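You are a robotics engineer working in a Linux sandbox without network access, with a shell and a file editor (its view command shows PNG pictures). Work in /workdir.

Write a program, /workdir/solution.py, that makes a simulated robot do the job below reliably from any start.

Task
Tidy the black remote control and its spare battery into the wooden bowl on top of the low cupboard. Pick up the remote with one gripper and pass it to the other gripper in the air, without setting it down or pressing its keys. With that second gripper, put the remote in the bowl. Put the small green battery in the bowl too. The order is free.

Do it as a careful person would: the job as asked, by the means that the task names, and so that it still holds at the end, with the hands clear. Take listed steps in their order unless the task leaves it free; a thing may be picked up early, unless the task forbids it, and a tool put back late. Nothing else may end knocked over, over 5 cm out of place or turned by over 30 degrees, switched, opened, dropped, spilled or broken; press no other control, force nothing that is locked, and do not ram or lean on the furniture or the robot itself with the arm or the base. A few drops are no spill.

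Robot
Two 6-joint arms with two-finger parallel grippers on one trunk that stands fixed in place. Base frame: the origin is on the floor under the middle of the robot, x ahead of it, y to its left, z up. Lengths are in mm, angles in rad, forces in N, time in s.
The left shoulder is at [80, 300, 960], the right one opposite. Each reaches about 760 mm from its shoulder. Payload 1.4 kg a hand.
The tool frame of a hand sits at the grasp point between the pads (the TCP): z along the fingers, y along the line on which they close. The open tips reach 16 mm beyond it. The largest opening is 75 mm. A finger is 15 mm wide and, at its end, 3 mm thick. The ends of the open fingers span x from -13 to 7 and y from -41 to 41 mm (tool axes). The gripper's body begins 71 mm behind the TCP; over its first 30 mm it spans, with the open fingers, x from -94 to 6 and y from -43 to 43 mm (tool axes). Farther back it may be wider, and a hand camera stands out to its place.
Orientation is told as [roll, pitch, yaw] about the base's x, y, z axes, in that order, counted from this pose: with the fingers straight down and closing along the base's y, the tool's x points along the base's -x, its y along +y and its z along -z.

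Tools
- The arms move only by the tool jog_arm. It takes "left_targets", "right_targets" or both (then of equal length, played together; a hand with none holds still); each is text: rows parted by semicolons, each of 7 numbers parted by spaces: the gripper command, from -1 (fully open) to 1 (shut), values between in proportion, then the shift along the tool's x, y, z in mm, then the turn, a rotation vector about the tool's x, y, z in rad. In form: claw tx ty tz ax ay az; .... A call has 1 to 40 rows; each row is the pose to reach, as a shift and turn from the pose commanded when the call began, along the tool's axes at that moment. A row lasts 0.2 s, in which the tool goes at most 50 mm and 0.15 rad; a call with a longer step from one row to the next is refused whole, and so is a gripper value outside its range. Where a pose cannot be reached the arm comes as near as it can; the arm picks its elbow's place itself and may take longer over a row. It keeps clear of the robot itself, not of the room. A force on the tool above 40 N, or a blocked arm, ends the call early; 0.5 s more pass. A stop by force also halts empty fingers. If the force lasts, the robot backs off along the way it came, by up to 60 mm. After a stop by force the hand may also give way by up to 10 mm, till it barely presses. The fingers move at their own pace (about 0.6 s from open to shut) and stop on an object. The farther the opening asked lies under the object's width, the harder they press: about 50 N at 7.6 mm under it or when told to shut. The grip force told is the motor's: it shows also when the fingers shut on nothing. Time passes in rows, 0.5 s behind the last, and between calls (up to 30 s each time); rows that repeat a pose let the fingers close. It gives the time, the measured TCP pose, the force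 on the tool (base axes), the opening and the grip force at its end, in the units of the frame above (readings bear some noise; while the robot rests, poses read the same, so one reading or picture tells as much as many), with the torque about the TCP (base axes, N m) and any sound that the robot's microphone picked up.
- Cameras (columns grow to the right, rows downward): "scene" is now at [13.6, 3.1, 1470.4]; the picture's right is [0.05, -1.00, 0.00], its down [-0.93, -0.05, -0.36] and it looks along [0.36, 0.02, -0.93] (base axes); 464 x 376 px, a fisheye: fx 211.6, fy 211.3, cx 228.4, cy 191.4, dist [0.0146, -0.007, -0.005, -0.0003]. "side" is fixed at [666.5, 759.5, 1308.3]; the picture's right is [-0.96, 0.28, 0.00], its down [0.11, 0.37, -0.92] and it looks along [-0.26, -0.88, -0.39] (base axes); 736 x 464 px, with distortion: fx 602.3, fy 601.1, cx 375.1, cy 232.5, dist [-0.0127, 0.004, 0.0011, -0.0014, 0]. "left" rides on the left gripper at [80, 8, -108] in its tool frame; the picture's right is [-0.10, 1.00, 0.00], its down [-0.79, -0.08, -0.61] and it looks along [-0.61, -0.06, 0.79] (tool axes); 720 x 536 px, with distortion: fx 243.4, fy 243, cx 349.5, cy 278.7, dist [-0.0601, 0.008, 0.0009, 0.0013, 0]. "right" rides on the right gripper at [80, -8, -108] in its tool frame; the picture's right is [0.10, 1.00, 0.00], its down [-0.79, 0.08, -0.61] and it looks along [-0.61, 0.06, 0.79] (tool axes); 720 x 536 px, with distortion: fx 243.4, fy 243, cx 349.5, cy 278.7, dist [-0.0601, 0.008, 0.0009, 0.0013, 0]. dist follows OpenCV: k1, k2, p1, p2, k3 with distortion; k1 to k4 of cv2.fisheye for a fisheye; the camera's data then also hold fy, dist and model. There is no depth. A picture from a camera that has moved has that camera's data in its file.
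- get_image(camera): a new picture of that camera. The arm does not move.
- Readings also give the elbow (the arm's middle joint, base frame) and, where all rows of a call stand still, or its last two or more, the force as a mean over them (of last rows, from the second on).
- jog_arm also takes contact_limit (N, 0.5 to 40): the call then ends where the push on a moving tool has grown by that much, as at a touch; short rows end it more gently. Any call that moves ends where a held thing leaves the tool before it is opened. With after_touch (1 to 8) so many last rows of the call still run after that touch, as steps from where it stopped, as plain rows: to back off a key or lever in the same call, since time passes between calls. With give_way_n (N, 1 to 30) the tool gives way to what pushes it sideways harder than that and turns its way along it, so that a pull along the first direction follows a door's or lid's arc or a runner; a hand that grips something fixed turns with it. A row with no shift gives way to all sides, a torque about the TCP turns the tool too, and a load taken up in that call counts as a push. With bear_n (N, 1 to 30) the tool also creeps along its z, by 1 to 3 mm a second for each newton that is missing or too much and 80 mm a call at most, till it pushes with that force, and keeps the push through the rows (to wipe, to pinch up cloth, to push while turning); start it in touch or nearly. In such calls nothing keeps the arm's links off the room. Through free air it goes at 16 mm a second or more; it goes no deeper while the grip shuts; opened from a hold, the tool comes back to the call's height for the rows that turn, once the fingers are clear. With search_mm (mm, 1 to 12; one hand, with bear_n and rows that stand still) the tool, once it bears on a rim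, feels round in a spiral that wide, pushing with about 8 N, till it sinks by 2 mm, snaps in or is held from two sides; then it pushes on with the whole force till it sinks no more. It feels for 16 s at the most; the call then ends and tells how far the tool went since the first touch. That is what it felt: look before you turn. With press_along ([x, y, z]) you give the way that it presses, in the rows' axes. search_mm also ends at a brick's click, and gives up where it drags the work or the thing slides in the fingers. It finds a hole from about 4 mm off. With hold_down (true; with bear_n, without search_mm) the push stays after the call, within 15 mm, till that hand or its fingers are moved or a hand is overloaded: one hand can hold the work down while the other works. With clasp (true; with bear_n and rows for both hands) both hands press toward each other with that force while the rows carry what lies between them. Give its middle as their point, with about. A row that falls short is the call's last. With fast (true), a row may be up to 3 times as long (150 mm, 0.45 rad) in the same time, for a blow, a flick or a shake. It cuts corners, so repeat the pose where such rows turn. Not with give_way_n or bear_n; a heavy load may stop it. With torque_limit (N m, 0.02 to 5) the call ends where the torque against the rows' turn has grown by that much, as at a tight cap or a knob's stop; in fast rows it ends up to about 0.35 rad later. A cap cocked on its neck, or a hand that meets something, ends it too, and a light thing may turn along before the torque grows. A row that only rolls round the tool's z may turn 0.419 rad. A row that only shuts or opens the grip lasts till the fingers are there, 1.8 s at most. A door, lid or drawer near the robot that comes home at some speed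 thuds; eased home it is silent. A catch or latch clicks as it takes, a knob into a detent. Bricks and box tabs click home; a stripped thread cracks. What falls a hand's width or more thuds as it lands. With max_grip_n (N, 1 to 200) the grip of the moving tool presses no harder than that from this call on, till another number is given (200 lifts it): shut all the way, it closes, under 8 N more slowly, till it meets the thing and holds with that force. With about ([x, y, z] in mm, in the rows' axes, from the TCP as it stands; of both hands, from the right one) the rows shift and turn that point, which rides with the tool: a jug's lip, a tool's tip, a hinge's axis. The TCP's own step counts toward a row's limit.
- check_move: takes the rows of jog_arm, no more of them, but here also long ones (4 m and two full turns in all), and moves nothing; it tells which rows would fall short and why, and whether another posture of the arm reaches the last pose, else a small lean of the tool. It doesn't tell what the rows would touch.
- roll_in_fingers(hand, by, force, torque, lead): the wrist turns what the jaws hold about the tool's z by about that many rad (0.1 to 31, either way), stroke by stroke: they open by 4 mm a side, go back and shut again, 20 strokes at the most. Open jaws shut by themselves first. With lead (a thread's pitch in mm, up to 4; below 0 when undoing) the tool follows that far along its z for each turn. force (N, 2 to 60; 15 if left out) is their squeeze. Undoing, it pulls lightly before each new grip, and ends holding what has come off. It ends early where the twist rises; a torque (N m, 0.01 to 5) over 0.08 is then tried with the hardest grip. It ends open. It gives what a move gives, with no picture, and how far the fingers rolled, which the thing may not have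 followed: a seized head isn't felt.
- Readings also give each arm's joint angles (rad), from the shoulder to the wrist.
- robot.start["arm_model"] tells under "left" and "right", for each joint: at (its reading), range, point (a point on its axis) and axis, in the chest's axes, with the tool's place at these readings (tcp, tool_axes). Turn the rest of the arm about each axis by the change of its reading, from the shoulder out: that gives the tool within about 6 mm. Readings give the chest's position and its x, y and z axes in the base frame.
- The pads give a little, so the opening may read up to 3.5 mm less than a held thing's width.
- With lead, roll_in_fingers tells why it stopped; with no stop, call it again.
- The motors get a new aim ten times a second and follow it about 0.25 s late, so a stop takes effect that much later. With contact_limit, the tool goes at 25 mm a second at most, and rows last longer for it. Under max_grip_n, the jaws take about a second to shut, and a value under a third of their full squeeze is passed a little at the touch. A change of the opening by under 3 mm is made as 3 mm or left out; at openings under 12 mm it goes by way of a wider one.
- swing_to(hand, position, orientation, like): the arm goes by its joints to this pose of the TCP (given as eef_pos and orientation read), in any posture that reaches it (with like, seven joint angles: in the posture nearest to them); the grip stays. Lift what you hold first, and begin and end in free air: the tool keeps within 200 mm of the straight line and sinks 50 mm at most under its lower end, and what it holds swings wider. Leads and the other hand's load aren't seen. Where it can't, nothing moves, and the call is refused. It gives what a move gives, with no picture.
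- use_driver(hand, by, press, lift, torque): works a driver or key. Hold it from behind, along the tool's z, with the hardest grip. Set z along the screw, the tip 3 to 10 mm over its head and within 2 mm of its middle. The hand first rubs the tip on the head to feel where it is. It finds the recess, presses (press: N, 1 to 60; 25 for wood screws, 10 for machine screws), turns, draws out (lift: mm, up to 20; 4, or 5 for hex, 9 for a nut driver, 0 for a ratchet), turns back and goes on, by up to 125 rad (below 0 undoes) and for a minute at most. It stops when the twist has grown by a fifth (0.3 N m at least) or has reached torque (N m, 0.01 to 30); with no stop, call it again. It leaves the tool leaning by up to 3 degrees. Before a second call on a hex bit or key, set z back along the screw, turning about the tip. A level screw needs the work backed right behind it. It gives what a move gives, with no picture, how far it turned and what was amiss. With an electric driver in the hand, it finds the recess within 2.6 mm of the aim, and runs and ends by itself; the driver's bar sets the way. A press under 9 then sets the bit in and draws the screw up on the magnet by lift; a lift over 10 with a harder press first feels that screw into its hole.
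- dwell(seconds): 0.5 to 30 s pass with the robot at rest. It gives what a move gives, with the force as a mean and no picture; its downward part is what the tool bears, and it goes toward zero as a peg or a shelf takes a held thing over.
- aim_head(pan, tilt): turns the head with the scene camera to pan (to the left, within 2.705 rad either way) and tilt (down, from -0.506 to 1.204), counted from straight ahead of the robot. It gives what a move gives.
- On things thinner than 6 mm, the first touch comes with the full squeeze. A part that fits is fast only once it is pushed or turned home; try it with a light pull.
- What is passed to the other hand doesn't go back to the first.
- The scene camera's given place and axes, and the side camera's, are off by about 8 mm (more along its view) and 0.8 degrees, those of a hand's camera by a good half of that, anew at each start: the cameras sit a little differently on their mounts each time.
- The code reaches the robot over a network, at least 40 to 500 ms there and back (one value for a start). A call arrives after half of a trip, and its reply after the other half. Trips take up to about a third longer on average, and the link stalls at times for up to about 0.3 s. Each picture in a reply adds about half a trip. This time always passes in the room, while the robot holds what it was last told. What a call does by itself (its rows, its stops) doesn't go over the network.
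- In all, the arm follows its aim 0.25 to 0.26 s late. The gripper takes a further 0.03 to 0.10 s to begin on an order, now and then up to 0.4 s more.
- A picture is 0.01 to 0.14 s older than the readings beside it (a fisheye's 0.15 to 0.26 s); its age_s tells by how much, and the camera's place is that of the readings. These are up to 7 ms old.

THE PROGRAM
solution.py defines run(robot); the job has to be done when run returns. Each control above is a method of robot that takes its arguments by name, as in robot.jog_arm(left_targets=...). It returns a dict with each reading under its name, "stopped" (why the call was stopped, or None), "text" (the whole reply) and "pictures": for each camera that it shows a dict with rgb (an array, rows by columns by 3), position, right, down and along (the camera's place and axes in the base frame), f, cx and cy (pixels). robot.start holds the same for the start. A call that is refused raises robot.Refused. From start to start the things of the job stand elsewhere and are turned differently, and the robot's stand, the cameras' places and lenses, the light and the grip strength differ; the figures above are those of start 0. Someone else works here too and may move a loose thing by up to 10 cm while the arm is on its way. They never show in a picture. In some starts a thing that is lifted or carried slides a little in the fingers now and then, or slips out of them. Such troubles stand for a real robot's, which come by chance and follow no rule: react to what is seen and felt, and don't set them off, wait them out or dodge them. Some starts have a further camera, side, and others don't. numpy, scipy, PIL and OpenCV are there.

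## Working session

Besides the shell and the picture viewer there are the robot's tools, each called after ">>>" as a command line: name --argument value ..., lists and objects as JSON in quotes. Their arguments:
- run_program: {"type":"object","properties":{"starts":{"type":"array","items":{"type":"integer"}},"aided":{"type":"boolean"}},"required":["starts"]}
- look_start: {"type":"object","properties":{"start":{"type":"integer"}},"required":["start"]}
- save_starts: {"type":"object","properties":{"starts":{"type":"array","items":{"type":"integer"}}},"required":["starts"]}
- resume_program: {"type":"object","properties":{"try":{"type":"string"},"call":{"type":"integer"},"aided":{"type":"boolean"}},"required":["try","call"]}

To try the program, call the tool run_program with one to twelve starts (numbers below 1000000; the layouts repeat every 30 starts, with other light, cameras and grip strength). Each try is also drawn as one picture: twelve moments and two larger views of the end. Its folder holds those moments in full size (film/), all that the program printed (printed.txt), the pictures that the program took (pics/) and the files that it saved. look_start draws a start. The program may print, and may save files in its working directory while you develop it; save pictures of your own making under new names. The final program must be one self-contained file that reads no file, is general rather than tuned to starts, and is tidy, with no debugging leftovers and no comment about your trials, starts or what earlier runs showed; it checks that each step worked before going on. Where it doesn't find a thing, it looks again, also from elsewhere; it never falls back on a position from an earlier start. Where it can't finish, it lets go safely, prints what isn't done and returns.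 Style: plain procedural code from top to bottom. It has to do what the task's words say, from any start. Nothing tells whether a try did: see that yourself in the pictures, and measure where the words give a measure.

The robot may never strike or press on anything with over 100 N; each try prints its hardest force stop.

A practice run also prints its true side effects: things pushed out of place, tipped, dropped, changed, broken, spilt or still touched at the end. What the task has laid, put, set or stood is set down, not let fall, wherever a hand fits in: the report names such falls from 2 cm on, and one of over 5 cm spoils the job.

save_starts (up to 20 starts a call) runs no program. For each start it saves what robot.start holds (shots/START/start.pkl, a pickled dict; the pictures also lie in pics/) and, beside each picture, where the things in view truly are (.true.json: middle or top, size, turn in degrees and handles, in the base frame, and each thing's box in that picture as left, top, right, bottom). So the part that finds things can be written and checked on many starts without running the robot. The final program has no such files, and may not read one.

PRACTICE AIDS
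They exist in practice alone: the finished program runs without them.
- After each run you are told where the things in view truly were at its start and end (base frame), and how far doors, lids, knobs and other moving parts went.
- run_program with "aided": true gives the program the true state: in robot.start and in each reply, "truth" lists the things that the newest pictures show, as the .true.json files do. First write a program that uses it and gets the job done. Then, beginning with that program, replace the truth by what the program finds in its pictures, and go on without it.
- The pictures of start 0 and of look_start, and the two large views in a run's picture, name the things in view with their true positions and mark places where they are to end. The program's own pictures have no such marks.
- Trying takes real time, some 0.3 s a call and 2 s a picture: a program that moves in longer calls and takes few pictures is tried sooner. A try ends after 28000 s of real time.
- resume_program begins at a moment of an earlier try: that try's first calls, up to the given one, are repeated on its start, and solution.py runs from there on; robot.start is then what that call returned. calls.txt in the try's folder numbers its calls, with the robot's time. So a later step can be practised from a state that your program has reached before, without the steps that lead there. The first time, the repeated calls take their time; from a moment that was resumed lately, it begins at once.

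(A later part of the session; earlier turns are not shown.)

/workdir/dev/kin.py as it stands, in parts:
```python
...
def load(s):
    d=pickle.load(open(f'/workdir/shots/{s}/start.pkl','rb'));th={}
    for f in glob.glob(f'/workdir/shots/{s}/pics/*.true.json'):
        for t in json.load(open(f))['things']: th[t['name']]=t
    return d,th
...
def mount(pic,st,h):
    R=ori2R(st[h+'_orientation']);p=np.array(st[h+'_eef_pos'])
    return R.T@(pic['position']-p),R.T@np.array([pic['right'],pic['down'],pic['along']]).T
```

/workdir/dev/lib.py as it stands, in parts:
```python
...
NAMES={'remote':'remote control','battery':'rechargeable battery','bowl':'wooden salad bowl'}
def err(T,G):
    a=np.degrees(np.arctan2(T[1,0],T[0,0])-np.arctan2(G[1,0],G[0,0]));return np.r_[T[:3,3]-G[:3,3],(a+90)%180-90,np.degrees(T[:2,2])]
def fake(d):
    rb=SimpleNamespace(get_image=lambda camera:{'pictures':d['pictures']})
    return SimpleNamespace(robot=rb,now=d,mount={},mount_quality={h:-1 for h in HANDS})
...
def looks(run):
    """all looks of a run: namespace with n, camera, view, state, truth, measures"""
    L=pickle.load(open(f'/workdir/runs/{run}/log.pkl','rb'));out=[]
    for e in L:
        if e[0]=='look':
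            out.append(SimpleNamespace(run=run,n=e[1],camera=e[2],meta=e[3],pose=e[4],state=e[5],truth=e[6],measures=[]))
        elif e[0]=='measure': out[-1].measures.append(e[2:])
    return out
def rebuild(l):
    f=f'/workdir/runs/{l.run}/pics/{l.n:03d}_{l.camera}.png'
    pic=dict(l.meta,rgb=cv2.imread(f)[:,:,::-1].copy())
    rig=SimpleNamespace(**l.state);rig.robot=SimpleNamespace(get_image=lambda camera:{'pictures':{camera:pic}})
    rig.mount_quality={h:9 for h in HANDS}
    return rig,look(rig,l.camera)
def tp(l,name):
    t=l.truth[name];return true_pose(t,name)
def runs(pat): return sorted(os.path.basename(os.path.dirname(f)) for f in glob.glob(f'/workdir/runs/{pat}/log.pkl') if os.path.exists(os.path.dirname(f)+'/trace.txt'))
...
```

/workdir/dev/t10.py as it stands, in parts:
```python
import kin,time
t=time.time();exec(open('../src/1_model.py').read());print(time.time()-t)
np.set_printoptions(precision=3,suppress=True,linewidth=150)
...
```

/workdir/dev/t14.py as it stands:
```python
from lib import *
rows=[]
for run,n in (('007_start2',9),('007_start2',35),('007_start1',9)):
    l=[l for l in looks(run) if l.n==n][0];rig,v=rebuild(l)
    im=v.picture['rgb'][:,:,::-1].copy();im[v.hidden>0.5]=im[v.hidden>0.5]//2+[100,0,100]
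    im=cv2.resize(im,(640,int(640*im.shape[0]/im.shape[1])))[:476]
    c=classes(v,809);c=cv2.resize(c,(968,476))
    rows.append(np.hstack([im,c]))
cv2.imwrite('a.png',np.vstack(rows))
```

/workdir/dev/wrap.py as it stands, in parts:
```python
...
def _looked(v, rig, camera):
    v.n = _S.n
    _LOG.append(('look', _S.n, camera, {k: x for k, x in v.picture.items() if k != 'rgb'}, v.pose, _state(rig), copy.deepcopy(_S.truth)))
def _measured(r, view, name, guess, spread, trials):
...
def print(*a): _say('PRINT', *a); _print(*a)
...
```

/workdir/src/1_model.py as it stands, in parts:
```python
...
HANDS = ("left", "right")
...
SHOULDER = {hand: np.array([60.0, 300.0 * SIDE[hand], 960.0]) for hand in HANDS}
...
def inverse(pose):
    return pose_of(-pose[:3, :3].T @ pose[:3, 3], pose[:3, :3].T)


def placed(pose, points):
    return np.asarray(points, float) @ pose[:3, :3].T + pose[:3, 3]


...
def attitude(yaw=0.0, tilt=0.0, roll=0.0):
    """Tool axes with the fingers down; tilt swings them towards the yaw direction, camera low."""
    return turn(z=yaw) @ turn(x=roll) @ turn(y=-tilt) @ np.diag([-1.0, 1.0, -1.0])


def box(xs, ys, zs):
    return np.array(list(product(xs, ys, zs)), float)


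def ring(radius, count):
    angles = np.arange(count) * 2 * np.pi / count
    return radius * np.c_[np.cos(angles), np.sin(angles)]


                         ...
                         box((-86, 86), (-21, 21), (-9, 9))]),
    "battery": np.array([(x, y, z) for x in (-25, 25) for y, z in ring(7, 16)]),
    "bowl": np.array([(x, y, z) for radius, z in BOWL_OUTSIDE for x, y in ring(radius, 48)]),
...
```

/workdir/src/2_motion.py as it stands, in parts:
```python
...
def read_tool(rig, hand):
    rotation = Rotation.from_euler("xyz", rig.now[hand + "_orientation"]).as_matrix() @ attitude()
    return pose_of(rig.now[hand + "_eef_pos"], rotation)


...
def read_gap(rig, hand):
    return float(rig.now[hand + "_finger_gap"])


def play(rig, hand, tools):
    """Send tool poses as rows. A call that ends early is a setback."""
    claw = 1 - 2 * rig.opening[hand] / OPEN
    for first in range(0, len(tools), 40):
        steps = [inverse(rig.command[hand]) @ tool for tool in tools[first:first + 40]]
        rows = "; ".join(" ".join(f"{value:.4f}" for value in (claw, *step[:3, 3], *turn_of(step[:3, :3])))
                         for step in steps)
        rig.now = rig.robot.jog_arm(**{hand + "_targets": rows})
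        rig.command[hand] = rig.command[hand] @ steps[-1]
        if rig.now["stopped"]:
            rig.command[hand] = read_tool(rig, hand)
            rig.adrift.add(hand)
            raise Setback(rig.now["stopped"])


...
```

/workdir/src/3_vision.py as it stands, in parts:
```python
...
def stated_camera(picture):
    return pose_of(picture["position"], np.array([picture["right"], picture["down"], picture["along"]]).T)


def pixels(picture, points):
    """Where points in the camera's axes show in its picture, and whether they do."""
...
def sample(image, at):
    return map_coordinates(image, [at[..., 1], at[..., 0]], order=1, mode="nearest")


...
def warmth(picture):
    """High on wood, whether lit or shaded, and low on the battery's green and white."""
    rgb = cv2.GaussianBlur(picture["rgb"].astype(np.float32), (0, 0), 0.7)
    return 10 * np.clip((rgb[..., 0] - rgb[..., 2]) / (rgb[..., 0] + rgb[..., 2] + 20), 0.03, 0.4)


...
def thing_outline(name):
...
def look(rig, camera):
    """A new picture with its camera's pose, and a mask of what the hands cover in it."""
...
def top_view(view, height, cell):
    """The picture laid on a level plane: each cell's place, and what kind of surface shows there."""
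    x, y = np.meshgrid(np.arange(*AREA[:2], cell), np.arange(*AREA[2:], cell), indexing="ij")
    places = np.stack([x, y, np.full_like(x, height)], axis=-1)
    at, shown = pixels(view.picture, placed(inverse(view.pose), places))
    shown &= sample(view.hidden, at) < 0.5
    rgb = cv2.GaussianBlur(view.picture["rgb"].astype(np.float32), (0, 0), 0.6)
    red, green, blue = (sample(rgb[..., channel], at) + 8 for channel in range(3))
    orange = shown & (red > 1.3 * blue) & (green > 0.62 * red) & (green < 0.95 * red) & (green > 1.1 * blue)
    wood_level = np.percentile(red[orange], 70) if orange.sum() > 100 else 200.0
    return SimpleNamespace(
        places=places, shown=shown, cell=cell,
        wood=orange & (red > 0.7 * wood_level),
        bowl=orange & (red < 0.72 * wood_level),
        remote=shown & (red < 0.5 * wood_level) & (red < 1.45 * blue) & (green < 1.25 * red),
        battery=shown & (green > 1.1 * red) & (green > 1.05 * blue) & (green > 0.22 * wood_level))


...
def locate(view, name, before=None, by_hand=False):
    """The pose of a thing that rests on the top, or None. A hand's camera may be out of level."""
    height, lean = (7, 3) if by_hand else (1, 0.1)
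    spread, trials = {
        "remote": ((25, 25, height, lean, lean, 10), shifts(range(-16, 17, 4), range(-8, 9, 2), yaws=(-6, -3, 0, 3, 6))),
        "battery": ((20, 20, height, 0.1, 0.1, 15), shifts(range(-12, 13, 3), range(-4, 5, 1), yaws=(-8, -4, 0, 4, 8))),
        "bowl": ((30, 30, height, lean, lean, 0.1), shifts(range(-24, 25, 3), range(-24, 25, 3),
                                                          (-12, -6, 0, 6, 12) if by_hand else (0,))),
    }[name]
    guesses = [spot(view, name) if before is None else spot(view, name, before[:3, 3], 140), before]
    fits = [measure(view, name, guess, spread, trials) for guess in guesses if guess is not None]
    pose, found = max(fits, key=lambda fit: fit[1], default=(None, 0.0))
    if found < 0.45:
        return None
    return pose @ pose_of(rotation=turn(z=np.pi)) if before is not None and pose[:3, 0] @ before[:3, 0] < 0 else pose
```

View /workdir/dev/a.png

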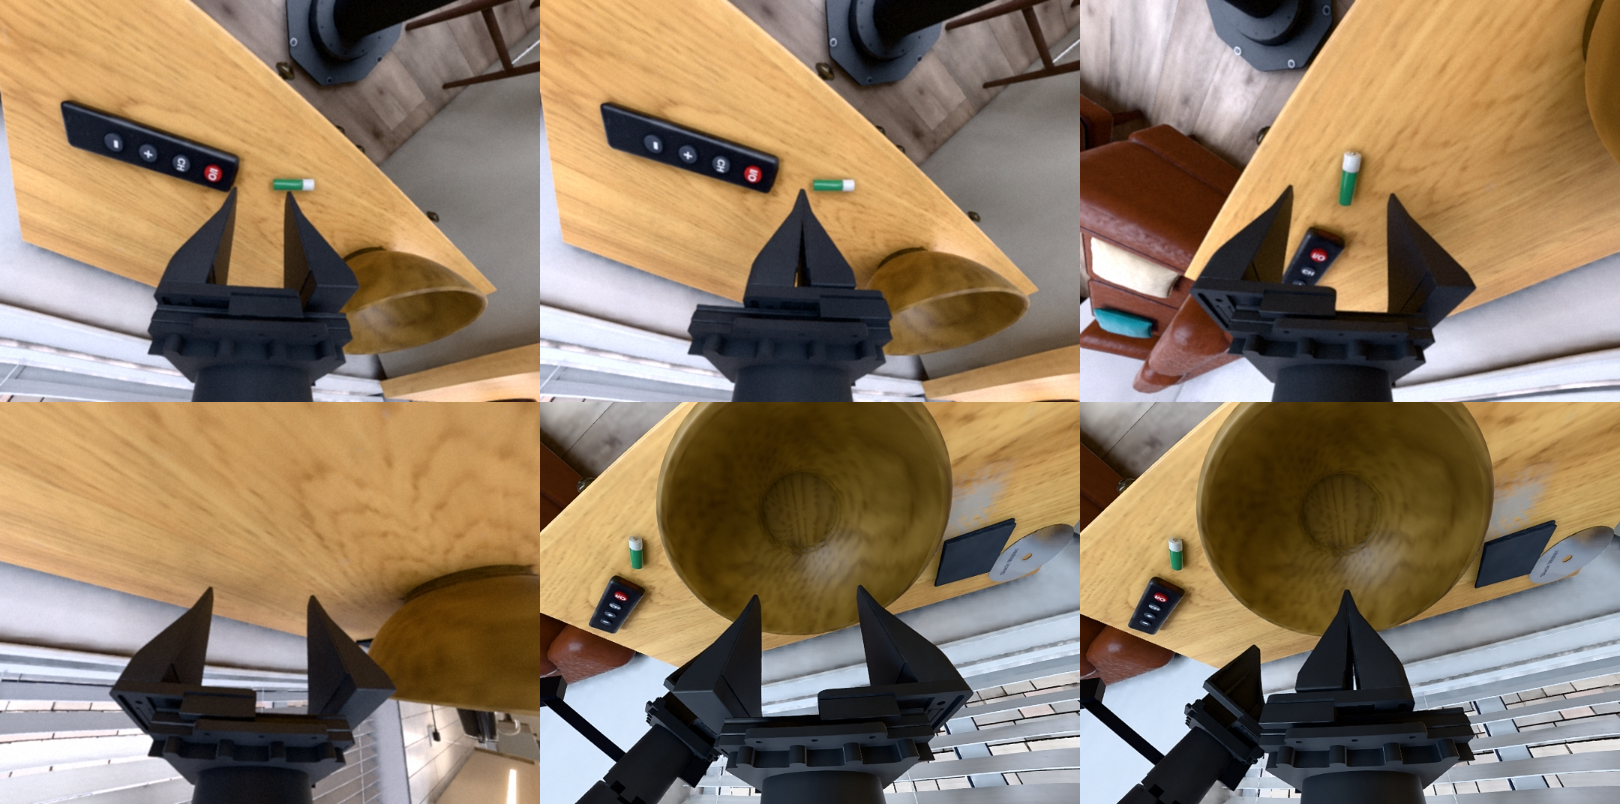

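```bash
cd /workdir; ls runs/007_start2/pics | tr '\n' ' '; echo; ls runs/007_start1/pics | tr '\n' ' '; du -sh runs/007_start1; sed -n 1,14p runs/007_start1/calls.txt
```

```text
000_left.json 000_left.png 000_right.json 000_right.png 000_scene.json 000_scene.png 000_side.json 000_side.png 011_scene.json 011_scene.png 015_right.json 015_right.png 017_right.json 017_right.png 025_right.json 025_right.png 034_scene.json 034_scene.png 037_scene.json 037_scene.png 040_scene.json 040_scene.png 042_right.json 042_right.png 046_right.json 046_right.png 050_left.json 050_left.png 054_left.json 054_left.png 059_scene.json 059_scene.png 062_scene.json 062_scene.png 065_scene.json 065_scene.png 068_scene.json 068_scene.png 071_scene.json 071_scene.png 074_scene.json 074_scene.png 076_right.json 076_right.png 080_right.json 080_right.png 084_left.json 084_left.png 088_left.json 088_left.png 093_scene.json 093_scene.png 096_scene.json 096_scene.png 099_scene.json 099_scene.png 101_right.json 101_right.png 105_right.json 105_right.png 108_left.json 108_left.png 112_left.json 112_left.png 117_scene.json 117_scene.png 120_scene.json 120_scene.png 123_scene.json 123_scene.png 125_right.json 125_right.png 129_right.json 129_right.png 132_left.json 132_left.png 136_left.json 136_left.png 140_scene.json 140_scene.png 143_scene.json 143_scene.png 146_scene.json 146_scene.png 148_right.json 148_right.png 151_right.json 151_right.png 155_left.json 155_left.png 158_left.json 158_left.png 163_scene.json 163_scene.png 166_scene.json 166_scene.png 169_scene.json 169_scene.png 171_right.json 171_right.png 174_right.json 174_right.png 178_left.json 178_left.png 181_left.json 181_left.png 186_scene.json 186_scene.png 189_scene.json 189_scene.png 192_scene.json 192_scene.png 194_right.json 194_right.png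 197_right.json 197_right.png 201_left.json 201_left.png 204_left.json 204_left.png 208_scene.json 208_scene.png 211_scene.json 211_scene.png 214_scene.json 214_scene.png 216_right.json 216_right.png 219_right.json 219_right.png 222_left.json 222_left.png 226_left.json 226_left.png 230_scene.json 230_scene.png 233_scene.json 233_scene.png 236_scene.json 236_scene.png 238_right.json 238_right.png 241_right.json 241_right.png 244_left.json 244_left.png 248_left.json 248_left.png 253_scene.json 253_scene.png 256_scene.json 256_scene.png 259_scene.json 259_scene.png 261_right.json 261_right.png 
000_left.json 000_left.png 000_right.json 000_right.png 000_scene.json 000_scene.png 000_side.json 000_side.png 011_scene.json 011_scene.png 015_left.json 015_left.png 017_left.json 017_left.png 025_left.json 025_left.png 027_left.json 027_left.png 036_scene.json 036_scene.png 039_scene.json 039_scene.png 042_scene.json 042_scene.png 044_right.json 044_right.png 049_right.json 049_right.png 052_right.json 052_right.png 058_right.json 058_right.png 064_left.json 064_left.png 066_left.json 066_left.png 074_left.json 074_left.png 076_left.json 076_left.png 14M	runs/007_start1
1 2.5 s jog_arm
2 4.5 s jog_arm
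3 5.3 s swing_to
4 6.7 s jog_arm
5 7.5 s swing_to
6 9.1 s jog_arm
7 10.2 s aim_head
8 11.2 s dwell
9 11.3 s get_image
10 13.3 s jog_arm
11 17.6 s jog_arm
12 17.6 s get_image
13 20.1 s jog_arm
14 20.2 s get_image
```

```bash
cd /workdir/dev; python - <<'E'
s=open('wrap.py').read()
s=s.replace("{k: x for k, x in v.picture.items() if k != 'rgb'}","{k: x if k != 'rgb' else cv2.imencode('.png', x)[1] for k, x in v.picture.items()}")
open('wrap.py','w').write(s)
s=open('lib.py').read()
s=s.replace("    return out\ndef rebuild","""    for cam in ('scene','left','right'):
        fs=sorted(glob.glob(f'/workdir/runs/{run}/pics/*_{cam}.png'))[1:]
        for l,f in zip([l for l in out if l.camera==cam],fs): l.file=f
    return [l for l in out if 'rgb' in l.meta or hasattr(l,'file')]
def rebuild""")
s=s.replace("""    f=f'/workdir/runs/{l.run}/pics/{l.n:03d}_{l.camera}.png'
    pic=dict(l.meta,rgb=cv2.imread(f)[:,:,::-1].copy())""","""    pic=dict(l.meta,rgb=cv2.imdecode(l.meta['rgb'],1) if 'rgb' in l.meta else cv2.imread(l.file)[:,:,::-1].copy())""")
open('lib.py','w').write(s)
E
python t14.py
```

```text
(no output)
```

View /workdir/dev/a.png

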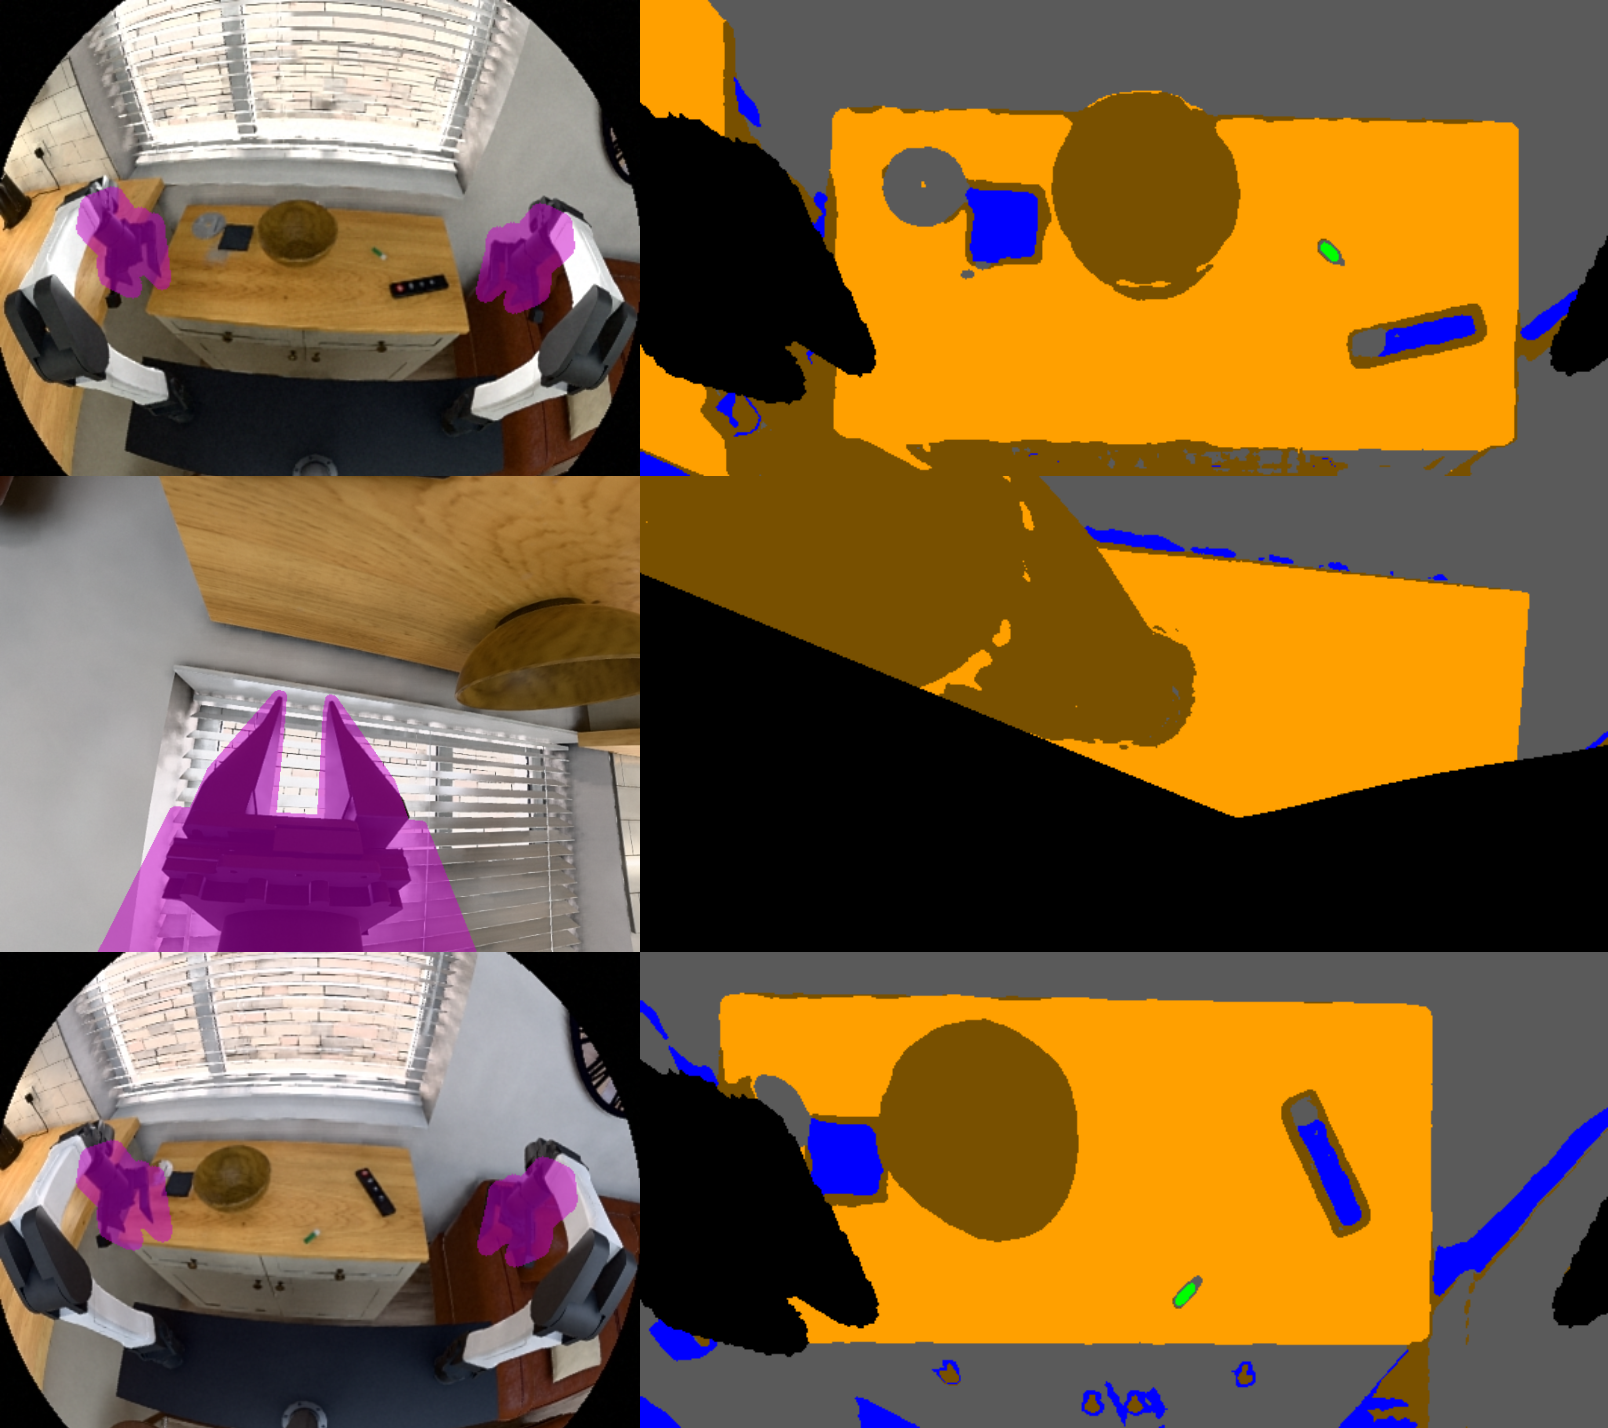

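```bash
cd /workdir/dev; cat >> lib.py <<'E'
def crop(v,name,T,half=50,size=300,im=None):
    im=v.picture['rgb'][:,:,::-1] if im is None else im
    C=inverse(v.pose)@T;P,_=thing_outline(name)(C);u,ok=pixels(v.picture,placed(C,P));c=u.mean(0)
    k=size/(2*half);M=np.array([[k,0,size/2-k*c[0]],[0,k,size/2-k*c[1]]])
    o=cv2.warpAffine(np.ascontiguousarray(im),M,(size,size),flags=cv2.INTER_CUBIC)
    for p,h in zip(u,sample(v.hidden,u)): cv2.circle(o,tuple(int(x) for x in (p*k+M[:,2]).round()),1,(255,0,255) if h<.5 else (255,255,0),-1)
    return o
def sheet(ims,cols,f='a.png'):
    ims=list(ims)
    while len(ims)%cols: ims.append(ims[0]*0)
    cv2.imwrite('/workdir/dev/'+f,np.vstack([np.hstack(ims[i:i+cols]) for i in range(0,len(ims),cols)]))
E
cat > t15.py <<'E'
from lib import *
ims=[];ws=[]
for run in runs('00[67]*'):
    for l in looks(run):
        ms=[m for m in l.measures if m[0]=='battery']
        if l.camera=='scene' or not ms or len(ims)>=15: continue
        if read_tool(SimpleNamespace(**l.state),l.camera)[2,3]>870: continue
        rig,v=rebuild(l);m=max(ms,key=lambda m:m[3])
        o=crop(v,'battery',m[2],55);cv2.putText(o,f'{run[4:]} z{m[2][2,3]:.0f}',(5,20),0,.6,(255,255,255),1);ims.append(o)
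        w=np.clip(warmth(v.picture)*60,0,255).astype(np.uint8);ws.append(crop(v,'battery',m[2],55,im=np.dstack([w]*3)))
sheet(ims[:5]+ws[:5]+ims[5:10]+ws[5:10],5)
E
python t15.py
```

```text
(no output)
```

View /workdir/dev/a.png

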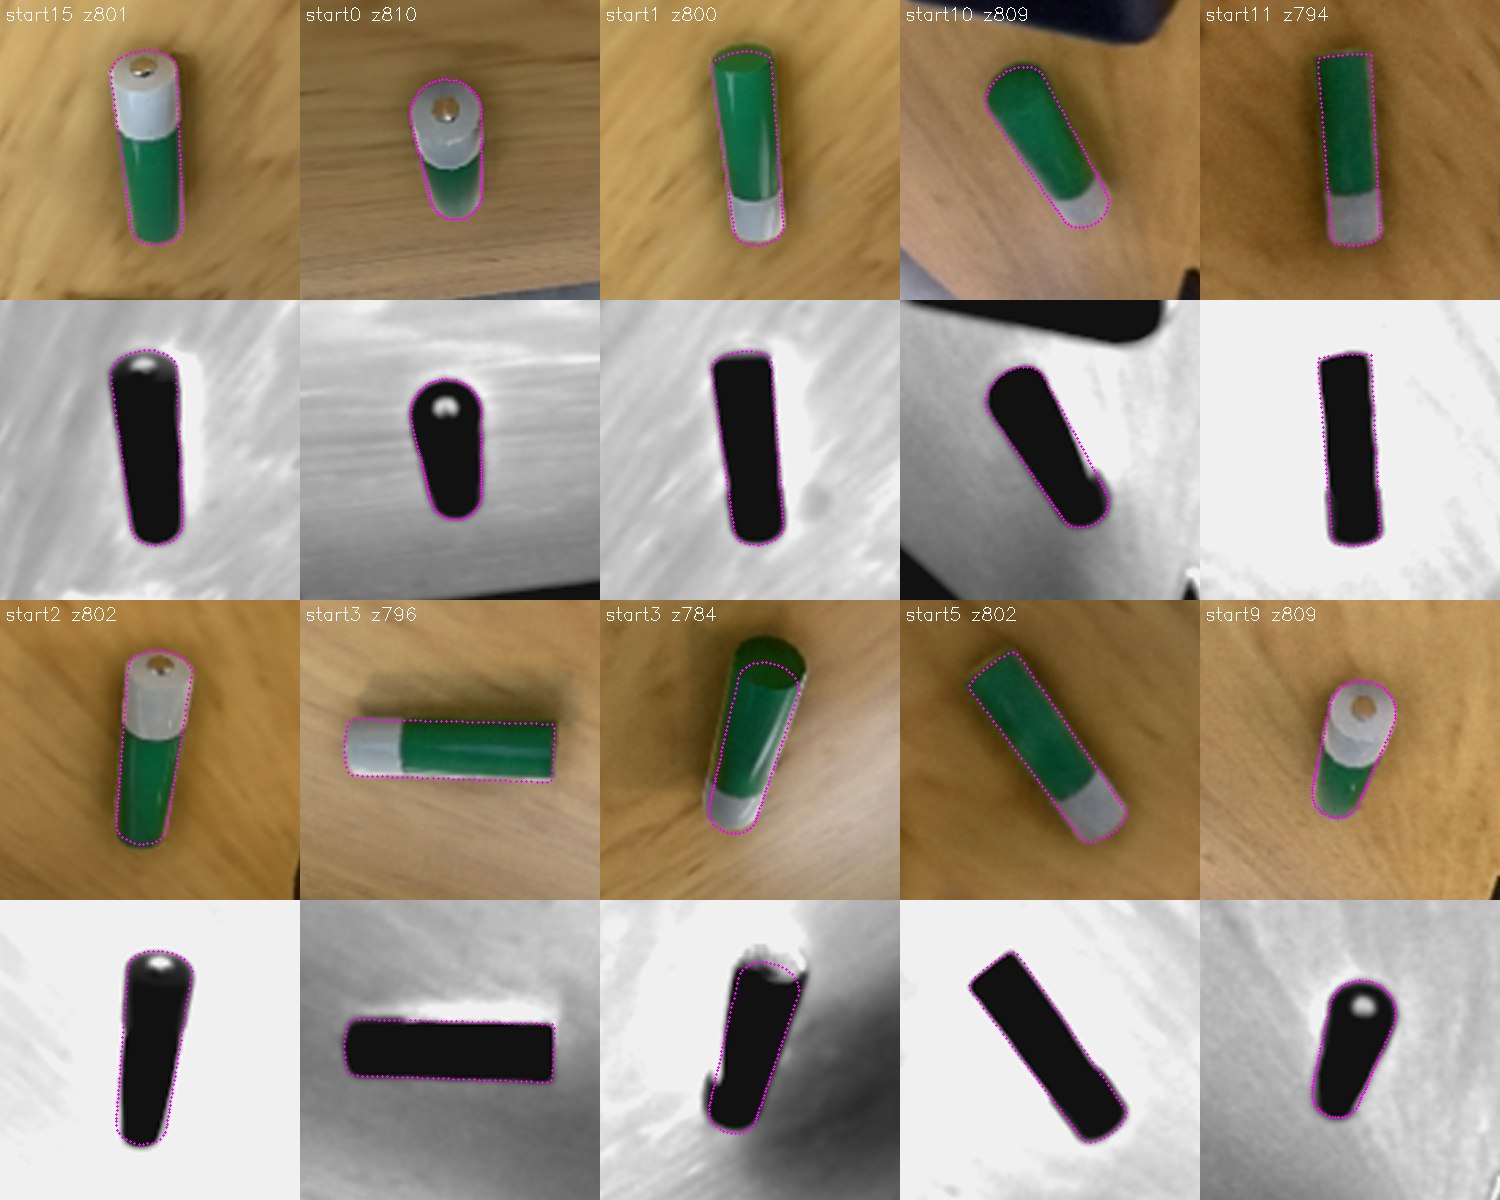

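```bash
cd /workdir/dev; cat > t16.py <<'E'
from lib import *
import sys
for run in runs(sys.argv[1]):
    L=[e for e in pickle.load(open(f'/workdir/runs/{run}/log.pkl','rb')) if e[0]=='call' and e[2]=='jog_arm']
    for a,b in zip(L,L[1:]):
        k=list(b[3])[0];h=k.split('_')[0];rows=b[3][k].split(';')
        if len(rows)==1 and float(rows[0].split()[0])==1 and b[4][h+'_eef_pos'][2]<840:
            o=[]
            for e in (a,b):
                rig=SimpleNamespace(now=e[4]);T=read_tool(rig,h);g=read_gap(rig,h)
                z=placed(T,box((-3,8),(-g/2,g/2,-g/2-3,g/2+3),(15,)))[:,2].min()
                o.append('tip %.1f gap %.0f F %s'%(z-800,g,np.array(e[4][h+'_wrist_force'])))
            y,p,r=Rotation.from_matrix(T[:3,:3]@attitude()).as_euler('ZYX',degrees=True)
            print(run,h,'r%.0f t%.0f roll%.0f'%(np.linalg.norm((T[:3,3]-SHOULDER[h])[:2]),-p,r),*o,sep=' | ')
E
python t16.py '00[67]*'
```

```text
006_start15 | left | r511 t15 roll-0 | tip 0.8 gap 42 F [-7.5  6.9  5.5] | tip 0.1 gap 13 F [-4.8  5.8  3.3]
006_start15 | right | r452 t34 roll2 | tip 2.5 gap 75 F [4.8 6.  7.8] | tip 1.2 gap 48 F [4.5 4.1 5.7]
007_start0 | left | r607 t46 roll-1 | tip 6.0 gap 42 F [-3.7  2.9  1. ] | tip 6.1 gap 12 F [-3.3  2.9  1.6]
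007_start0 | right | r585 t38 roll3 | tip 6.5 gap 75 F [-5.  -0.8  6.5] | tip 7.4 gap 48 F [-3.2 -0.3  4.4]
007_start1 | left | r457 t5 roll-0 | tip 0.7 gap 42 F [0.3 0.8 7.6] | tip 0.8 gap 13 F [-5.1  3.1  5.1]
007_start1 | right | r472 t41 roll-1 | tip 2.2 gap 75 F [-10.6  -3.4   6.5] | tip 3.3 gap 47 F [-4.6 -1.3  4.1]
007_start10 | right | r659 t40 roll-33 | tip 3.3 gap 63 F [-11.5  -5.3   3.9] | tip 5.6 gap 0 F [-5.1 -3.1  1.7]
007_start11 | left | r525 t-16 roll10 | tip -2.1 gap 42 F [-7.2  3.6  6.9] | tip -2.0 gap 13 F [-2.8  1.5  4.5]
007_start11 | right | r450 t41 roll2 | tip 0.1 gap 75 F [-10.3   0.8   6.9] | tip 1.6 gap 47 F [-1.9 -0.6  4.8]
007_start2 | right | r515 t16 roll-1 | tip 2.5 gap 42 F [-1.1 -0.7  6.9] | tip 2.1 gap 13 F [ 2.1 -0.8  5.4]
007_start3 | left | r549 t26 roll-10 | tip -3.7 gap 75 F [-4.8 -0.4  5.7] | tip -3.0 gap 0 F [-0.2  0.4 -0.7]
007_start3 | left | r541 t27 roll9 | tip -5.6 gap 54 F [-12.    6.1   9.2] | tip -6.8 gap 13 F [-5.6  2.7  5.5]
007_start3 | right | r506 t39 roll-3 | tip -1.3 gap 75 F [-8.4 -5.8  4. ] | tip -0.9 gap 48 F [-4.5 -1.9  4.2]
007_start5 | left | r568 t-15 roll17 | tip 2.8 gap 64 F [-6.2  5.7  7.3] | tip 4.1 gap 13 F [-4.8  5.1  3.7]
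007_start5 | right | r354 t39 roll-5 | tip -2.5 gap 75 F [-1.8 -2.9 10.3] | tip -2.2 gap 48 F [ 0.  -4.1  7.7]
007_start9 | right | r621 t45 roll-12 | tip 3.1 gap 42 F [-10.   -1.7   2. ] | tip 3.9 gap 13 F [-8.4 -1.6  0.4]
007_start9 | left | r498 t15 roll0 | tip -0.1 gap 42 F [-5.   1.6  6.6] | tip -0.3 gap 13 F [-6.5  3.4  4.9]
007_start9 | right | r390 t40 roll-1 | tip 0.8 gap 75 F [-3.3 -1.6  7.7] | tip 1.2 gap 47 F [ 0.1 -1.6  7.2]
```

```bash
cd /workdir; python - <<'E'
def sub(p,*pairs):
    s=open(p).read()
    for a,b in zip(pairs[::2],pairs[1::2]):
        assert s.count(a)==1,(p,a,s.count(a))
        s=s.replace(a,b)
    open(p,'w').write(s)
open('dev/sub.py','w').write('''def sub(p,*pairs):
    p='/workdir/'+p;s=open(p).read()
    for a,b in zip(pairs[::2],pairs[1::2]):
        assert s.count(a)==1,(p,a,s.count(a))
        s=s.replace(a,b)
    open(p,'w').write(s)
def between(p,a,b,new):
    p='/workdir/'+p;s=open(p).read();i=s.index(a);j=len(s) if b is None else s.index(b,i)
    open(p,'w').write(s[:i]+new+s[j:])
''')
sub('src/2_motion.py',"""        steps = [inverse(rig.command[hand]) @ tool for tool in tools[first:first + 40]]
""","""        batch = tools[first:first + 40]
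        steps = [inverse(rig.command[hand]) @ tool for tool in batch]
""","rig.command[hand] = rig.command[hand] @ steps[-1]","rig.command[hand] = batch[-1]")
sub('src/1_model.py','for x in (-25, 25) for y, z in ring(7, 16)','for x in (-24.3, 24.3) for y, z in ring(6.9, 16)')
sub('src/3_vision.py',"""    rgb = cv2.GaussianBlur(picture["rgb"].astype(np.float32), (0, 0), 0.7)
    return 10 * np.clip((rgb[..., 0] - rgb[..., 2]) / (rgb[..., 0] + rgb[..., 2] + 20), 0.03, 0.4)
""","""    red, green, blue = cv2.split(cv2.GaussianBlur(picture["rgb"].astype(np.float32), (0, 0), 0.7))
    return 10 * np.clip(np.minimum((red - blue) / (red + blue + 20), 0.2 + 2 * (red - green) / (red + green + 20)), 0.03, 0.4)
""","remote=shown & (red < 0.5 * wood_level) & (red < 1.45 * blue) & (green < 1.25 * red),","remote=shown & (red < 0.55 * wood_level) & (green < 0.42 * wood_level),",
'''"battery": ((20, 20, height, 0.1, 0.1, 15)''','''"battery": ((20, 20, 0.7, 0.1, 0.1, 15)''')
E
cd dev; cat > t17.py <<'E'
from lib import *
import sys
# battery refits in hand pictures against the touch height; head finds
for run in runs(sys.argv[1]):
    o=[]
    for l in looks(run)[:14]:
        if l.camera=='scene':
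            if o and l.n>40: continue
            rig,v=rebuild(l)
            for n in NAMES:
                if n=='battery' and l.n>12: continue
                T=locate(v,n);o.append(n[:3]+('None' if T is None else str(err(T,tp(l,n))[[0,1,3]].round().astype(int))))
        elif any(m[0]=='battery' for m in l.measures):
            rig,v=rebuild(l);T=locate(v,'battery',l.state['seen'].get('battery',l.measures[-1][1]),True)
            o.append('H'+('None' if T is None else str(err(T,tp(l,'battery'))[:4].round().astype(int))))
    print(run,' '.join(o).replace('  ',' ').replace('  ',' ').replace('[ ','['))
E
python t17.py '00[67]*'
```

```text
006_start15 rem[5 8 0] bat[4 7 0] bow[8 7 0] H[-2 6 0 0] H[0 4 -2 0]
007_start0 rem[13 -3 -1] batNone bow[10 -5 0] rem[9 -8 -1] batNone bow[8 -10 0] rem[13 2 -1] bow[8 0 0] H[22 12 18 0] H[3 -8 3 0] H[-1 -8 3 0]
007_start1 rem[29 20 -1] bat[24 23 1] bow[23 27 0] H[-1 3 0 -2] H[0 0 0 -2] rem[29 20 -1] bow[26 26 0] rem[39 15 -1] bow[32 23 0] rem[20 23 -1] bow[20 28 0]
007_start10 rem[18 10 0] bat[15 11 0] bow[12 12 0] H[1 5 5 -1] H[0 5 5 -2] rem[18 10 0] bow[12 12 0] rem[18 10 0] bow[11 12 0] rem[18 10 0] bow[12 12 0] rem[18 10 0] bow[12 12 0] rem[18 10 0] bow[11 12 0] rem[18 10 0] bow[12 12 0]
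007_start11 rem[10 -20 -1] bat[13 -20 -2] bow[30 -9 0] H[-1 10 0 1] H[2 8 -3 1]
007_start2 rem[-4 1 -1] bat[-5 0 -1] bow[13 0 0] H[3 4 1 -4] H[1 6 1 -4] rem[-4 1 -1] bow[16 0 0] rem[0 0 -1] bow[6 -3 0] rem[-8 0 -1] bow[2 -5 0]
007_start3 rem[13 -6 0] bat[13 -4 1] bow[6 0 0] H[-8 5 -3 0] H[0 5 -6 0] rem[13 -6 0] bow[6 0 0] H[-5 10 -7 2] H[3 7 -10 2]
007_start5 rem[10 -2 -1] bat[11 0 -1] bow[18 6 0] H[0 -1 1 2] H[-2 -2 2 2]
007_start9 rem[10 -12 0] bat[11 -15 2] bow[14 -12 0] H[1 3 4 2] H[1 2 3 2] rem[10 -12 0] bow[14 -12 0] H[0 2 -4 -1] H[5 2 -6 -1]
```

```bash
cd /workdir/dev; cat > t18.py <<'E'
from lib import *
ims=[]
for run,k in (('007_start0',0),('007_start0',1),('007_start0',2),('007_start1',0),('007_start2',0),('007_start9',0)):
    l=[l for l in looks(run) if l.camera=='scene'][k];rig,v=rebuild(l);T=tp(l,'battery')
    ims.append(crop(v,'battery',T,16,260))
    f=top_view(v,807,2.0);d=np.linalg.norm(f.places[...,:2]-T[:2,3],axis=-1)<45
    at,_=pixels(v.picture,placed(inverse(v.pose),f.places[d]));rgb=cv2.GaussianBlur(v.picture['rgb'].astype(np.float32),(0,0),0.6)
    c=np.array([sample(rgb[...,i],at) for i in range(3)]).T+8;o=np.argsort(c[:,0]/c[:,1])
    print(run,k,(f.battery&d).sum()*4,c[o[[0,20,50,100,150,800]]].round().astype(int).tolist())
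sheet(ims,6)
E
python t18.py; sed -n 7,24p ../runs/007_start0/trace.txt | cut -c1-150
```

```text
007_start0 0 212 [[60, 78, 42], [70, 87, 55], [86, 96, 55], [105, 105, 61], [104, 98, 53], [162, 126, 70]]
007_start0 1 236 [[59, 85, 48], [67, 84, 47], [82, 91, 51], [108, 108, 72], [153, 143, 127], [166, 128, 73]]
007_start0 2 236 [[57, 84, 45], [62, 82, 42], [74, 84, 45], [92, 92, 51], [144, 135, 116], [165, 127, 73]]
007_start1 0 428 [[53, 93, 53], [62, 98, 61], [72, 98, 54], [123, 139, 121], [121, 122, 76], [187, 145, 85]]
007_start2 0 360 [[55, 85, 37], [67, 93, 49], [77, 97, 51], [93, 100, 46], [109, 107, 53], [159, 122, 61]]
007_start9 0 340 [[77, 103, 63], [86, 110, 71], [93, 109, 71], [109, 115, 70], [141, 139, 95], [188, 151, 98]]
#9 12s   measure remote (707 -184 808 y176 p-0.0 r0.0) found 1.00 true [694, -181, 809] y177 t0
#9 12s   measure bowl (485 155 906 y-0 p0.0 r-0.0) found 1.00 true [475, 160, 855] y187 t0
#16 24s     move right (470 -261 1010 y5 p-44.8 r0.4) err [-0.2 -0.7  0. ] 0.5deg F [ 2.1 -1.6  0.3] gap 75.1
#17 24s   measure battery (581 -24 826 y7 p-0.0 r0.0) found 1.00 true [560, -36, 807] y184 t0
#18 27s     move right (309 -400 990 y-20 p-7.6 r0.1) err [-0.7  0.  -0.5] 0.4deg F [ 0.1  0.6 -0.1] gap 75.1
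#18 27s PICK left battery
#19 28s     open left 75 gap 75.1 force 0.0 z 989
#20 34s     move left (545 -28 902 y6 p-44.3 r0.8) err [ 0.6  0.6 -7.4] 0.9deg F [ 10.3 -10.3   1.5] gap 75.1
#21 34s   measure battery (566 -44 808 y4 p0.0 r-0.0) found 1.00 true [560, -36, 807] y184 t0
#21 34s   measure battery (568 -25 825 y4 p-0.0 r0.0) found 0.00 true [560, -36, 807] y184 t0
#22 36s     move left (544 -44 848 y3 p-44.7 r0.5) err [-0.3  1.2 -4.5] 0.4deg F [0.2 0.5 2.1] gap 75.1
#23 36s   measure battery (561 -44 810 y4 p0.0 r-0.0) found 1.00 true [560, -36, 807] y184 t0
#23 36s   measure battery (561 -44 810 y4 p0.0 r-0.0) found 1.00 true [560, -36, 807] y184 t0
#24 39s     open left 42 gap 42.1 force 0.1 z 847
#25 40s     move left (558 -47 822 y5 p-46.0 r-1.0) err [ 3.2 -3.1  6.6] 1.2deg F [-3.7  2.9  1. ] gap 42.1
#26 41s     open left 0 gap 12.4 force 50.1 z 822
#27 43s     move left (536 -47 862 y4 p-45.3 r-0.4) err [-3.   0.6 -6.8] 0.9deg F [ 0.6  0.9 -1.3] gap 12.4
#27 43s LAY_IN_BOWL left battery
```

View /workdir/dev/a.png

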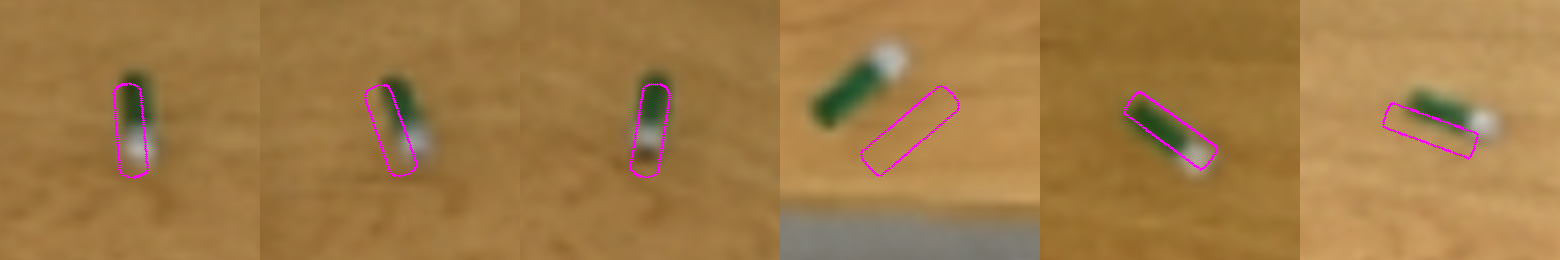

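>>> save_starts --starts '[30,31,32,33,35,36,37,38,39,40,41,42,43,44,45,46,47,48,49,50]'

```text
shots/30: start.pkl, pics/000_scene.true.json, pics/000_right.true.json, pics/000_left.true.json, pics/000_side.true.json
shots/31: start.pkl, pics/000_scene.true.json, pics/000_right.true.json, pics/000_left.true.json, pics/000_side.true.json
shots/32: start.pkl, pics/000_scene.true.json, pics/000_right.true.json, pics/000_left.true.json, pics/000_side.true.json
shots/33: start.pkl, pics/000_scene.true.json, pics/000_right.true.json, pics/000_left.true.json, pics/000_side.true.json
shots/35: start.pkl, pics/000_scene.true.json, pics/000_right.true.json, pics/000_left.true.json, pics/000_side.true.json
shots/36: start.pkl, pics/000_scene.true.json, pics/000_right.true.json, pics/000_left.true.json, pics/000_side.true.json
shots/37: start.pkl, pics/000_scene.true.json, pics/000_right.true.json, pics/000_left.true.json, pics/000_side.true.json
shots/38: start.pkl, pics/000_scene.true.json, pics/000_right.true.json, pics/000_left.true.json, pics/000_side.true.json
shots/39: start.pkl, pics/000_scene.true.json, pics/000_right.true.json, pics/000_left.true.json, pics/000_side.true.json
shots/40: start.pkl, pics/000_scene.true.json, pics/000_right.true.json, pics/000_left.true.json, pics/000_side.true.json
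shots/41: start.pkl, pics/000_scene.true.json, pics/000_right.true.json, pics/000_left.true.json, pics/000_side.true.json
shots/42: start.pkl, pics/000_scene.true.json, pics/000_right.true.json, pics/000_left.true.json, pics/000_side.true.json
shots/43: start.pkl, pics/000_scene.true.json, pics/000_right.true.json, pics/000_left.true.json, pics/000_side.true.json
shots/44: start.pkl, pics/000_scene.true.json, pics/000_right.true.json, pics/000_left.true.json, pics/000_side.true.json
shots/45: start.pkl, pics/000_scene.true.json, pics/000_right.true.json, pics/000_left.true.json, pics/000_side.true.json
shots/46: start.pkl, pics/000_scene.true.json, pics/000_right.true.json, pics/000_left.true.json, pics/000_side.true.json
shots/47: start.pkl, pics/000_scene.true.json, pics/000_right.true.json, pics/000_left.true.json, pics/000_side.true.json
shots/48: start.pkl, pics/000_scene.true.json, pics/000_right.true.json, pics/000_left.true.json, pics/000_side.true.json
shots/49: start.pkl, pics/000_scene.true.json, pics/000_right.true.json, pics/000_left.true.json, pics/000_side.true.json
shots/50: start.pkl, pics/000_scene.true.json, pics/000_right.true.json, pics/000_left.true.json, pics/000_side.true.json
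```

>>> save_starts --starts '[51,52,53,54,55,56,57,58,59,60,61,62,63,64,65,66,67,68,69,70]'

```text
shots/51: start.pkl, pics/000_scene.true.json, pics/000_right.true.json, pics/000_left.true.json, pics/000_side.true.json
shots/52: start.pkl, pics/000_scene.true.json, pics/000_right.true.json, pics/000_left.true.json, pics/000_side.true.json
shots/53: start.pkl, pics/000_scene.true.json, pics/000_right.true.json, pics/000_left.true.json, pics/000_side.true.json
shots/54: start.pkl, pics/000_scene.true.json, pics/000_right.true.json, pics/000_left.true.json, pics/000_side.true.json
shots/55: start.pkl, pics/000_scene.true.json, pics/000_right.true.json, pics/000_left.true.json, pics/000_side.true.json
shots/56: start.pkl, pics/000_scene.true.json, pics/000_right.true.json, pics/000_left.true.json, pics/000_side.true.json
shots/57: start.pkl, pics/000_scene.true.json, pics/000_right.true.json, pics/000_left.true.json, pics/000_side.true.json
shots/58: start.pkl, pics/000_scene.true.json, pics/000_right.true.json, pics/000_left.true.json, pics/000_side.true.json
shots/59: start.pkl, pics/000_scene.true.json, pics/000_right.true.json, pics/000_left.true.json, pics/000_side.true.json
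shots/60: start.pkl, pics/000_scene.true.json, pics/000_right.true.json, pics/000_left.true.json, pics/000_side.true.json
shots/61: start.pkl, pics/000_scene.true.json, pics/000_right.true.json, pics/000_left.true.json, pics/000_side.true.json
shots/62: start.pkl, pics/000_scene.true.json, pics/000_right.true.json, pics/000_left.true.json, pics/000_side.true.json
shots/63: start.pkl, pics/000_scene.true.json, pics/000_right.true.json, pics/000_left.true.json, pics/000_side.true.json
start 64: the simulator could not run this start; take another
shots/65: start.pkl, pics/000_scene.true.json, pics/000_right.true.json, pics/000_left.true.json, pics/000_side.true.json
shots/66: start.pkl, pics/000_scene.true.json, pics/000_right.true.json, pics/000_left.true.json, pics/000_side.true.json
shots/67: start.pkl, pics/000_scene.true.json, pics/000_right.true.json, pics/000_left.true.json, pics/000_side.true.json
shots/68: start.pkl, pics/000_scene.true.json, pics/000_right.true.json, pics/000_left.true.json, pics/000_side.true.json
shots/69: start.pkl, pics/000_scene.true.json, pics/000_right.true.json, pics/000_left.true.json, pics/000_side.true.json
shots/70: start.pkl, pics/000_scene.true.json, pics/000_right.true.json, pics/000_left.true.json, pics/000_side.true.json
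```

```bash
cd /workdir/dev; cat > t19.py <<'E'
from lib import *
# colour statistics of wood, bowl, remote, battery in the saved start pictures
R=[]
for s in kin.SS:
    d,th=kin.load(s);rig=fake(d)
    for h in HANDS: rig.mount[h]=inverse(read_tool(rig,h))@stated_camera(d['pictures'][h]);rig.mount_quality[h]=9
    for cam in ('scene','left','right'):
        v=look(rig,cam);f=top_view(v,807,4.0)
        at,_=pixels(v.picture,placed(inverse(v.pose),f.places));rgb=cv2.GaussianBlur(v.picture['rgb'].astype(np.float32),(0,0),0.6)
        c=np.dstack([sample(rgb[...,i],at) for i in range(3)])+8
        x0=th['left games cupboard drawer']['centre'][0]-100;y0=th['left games cupboard drawer']['centre'][1]-640
        tab=f.shown&(f.places[...,0]>x0)&(f.places[...,0]<x0+330)&(f.places[...,1]>y0)&(f.places[...,1]<y0+400)
        if tab.sum()<500 or cam=='left': continue
        w=np.median(c[tab],axis=0);R.append((s,cam=='scene',*w,w[1]/w[0],w[2]/w[0],f.wood[tab].mean()))
R=np.array(R);np.set_printoptions(precision=2)
for k in (0,1): 
    A=R[R[:,1]==k];print(k,len(A));print(np.percentile(A[:,2:],[0,5,50,95,100],axis=0))
E
python t19.py
```

```text
0 69
[[108.55  85.34  50.23   0.74   0.38   0.79]
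 [145.24 114.07  63.24   0.75   0.43   0.84]
 [178.6  139.41  90.85   0.79   0.5    0.89]
 [209.6  169.68 117.61   0.82   0.59   0.98]
 [241.6  188.31 130.41   0.84   0.61   1.  ]]
1 69
[[119.02  93.65  44.42   0.73   0.35   0.77]
 [128.31  98.52  53.56   0.75   0.41   0.86]
 [162.42 126.73  78.29   0.78   0.49   0.91]
 [196.3  155.78 103.21   0.82   0.56   0.95]
 [200.9  161.05 117.72   0.89   0.65   0.96]]
```

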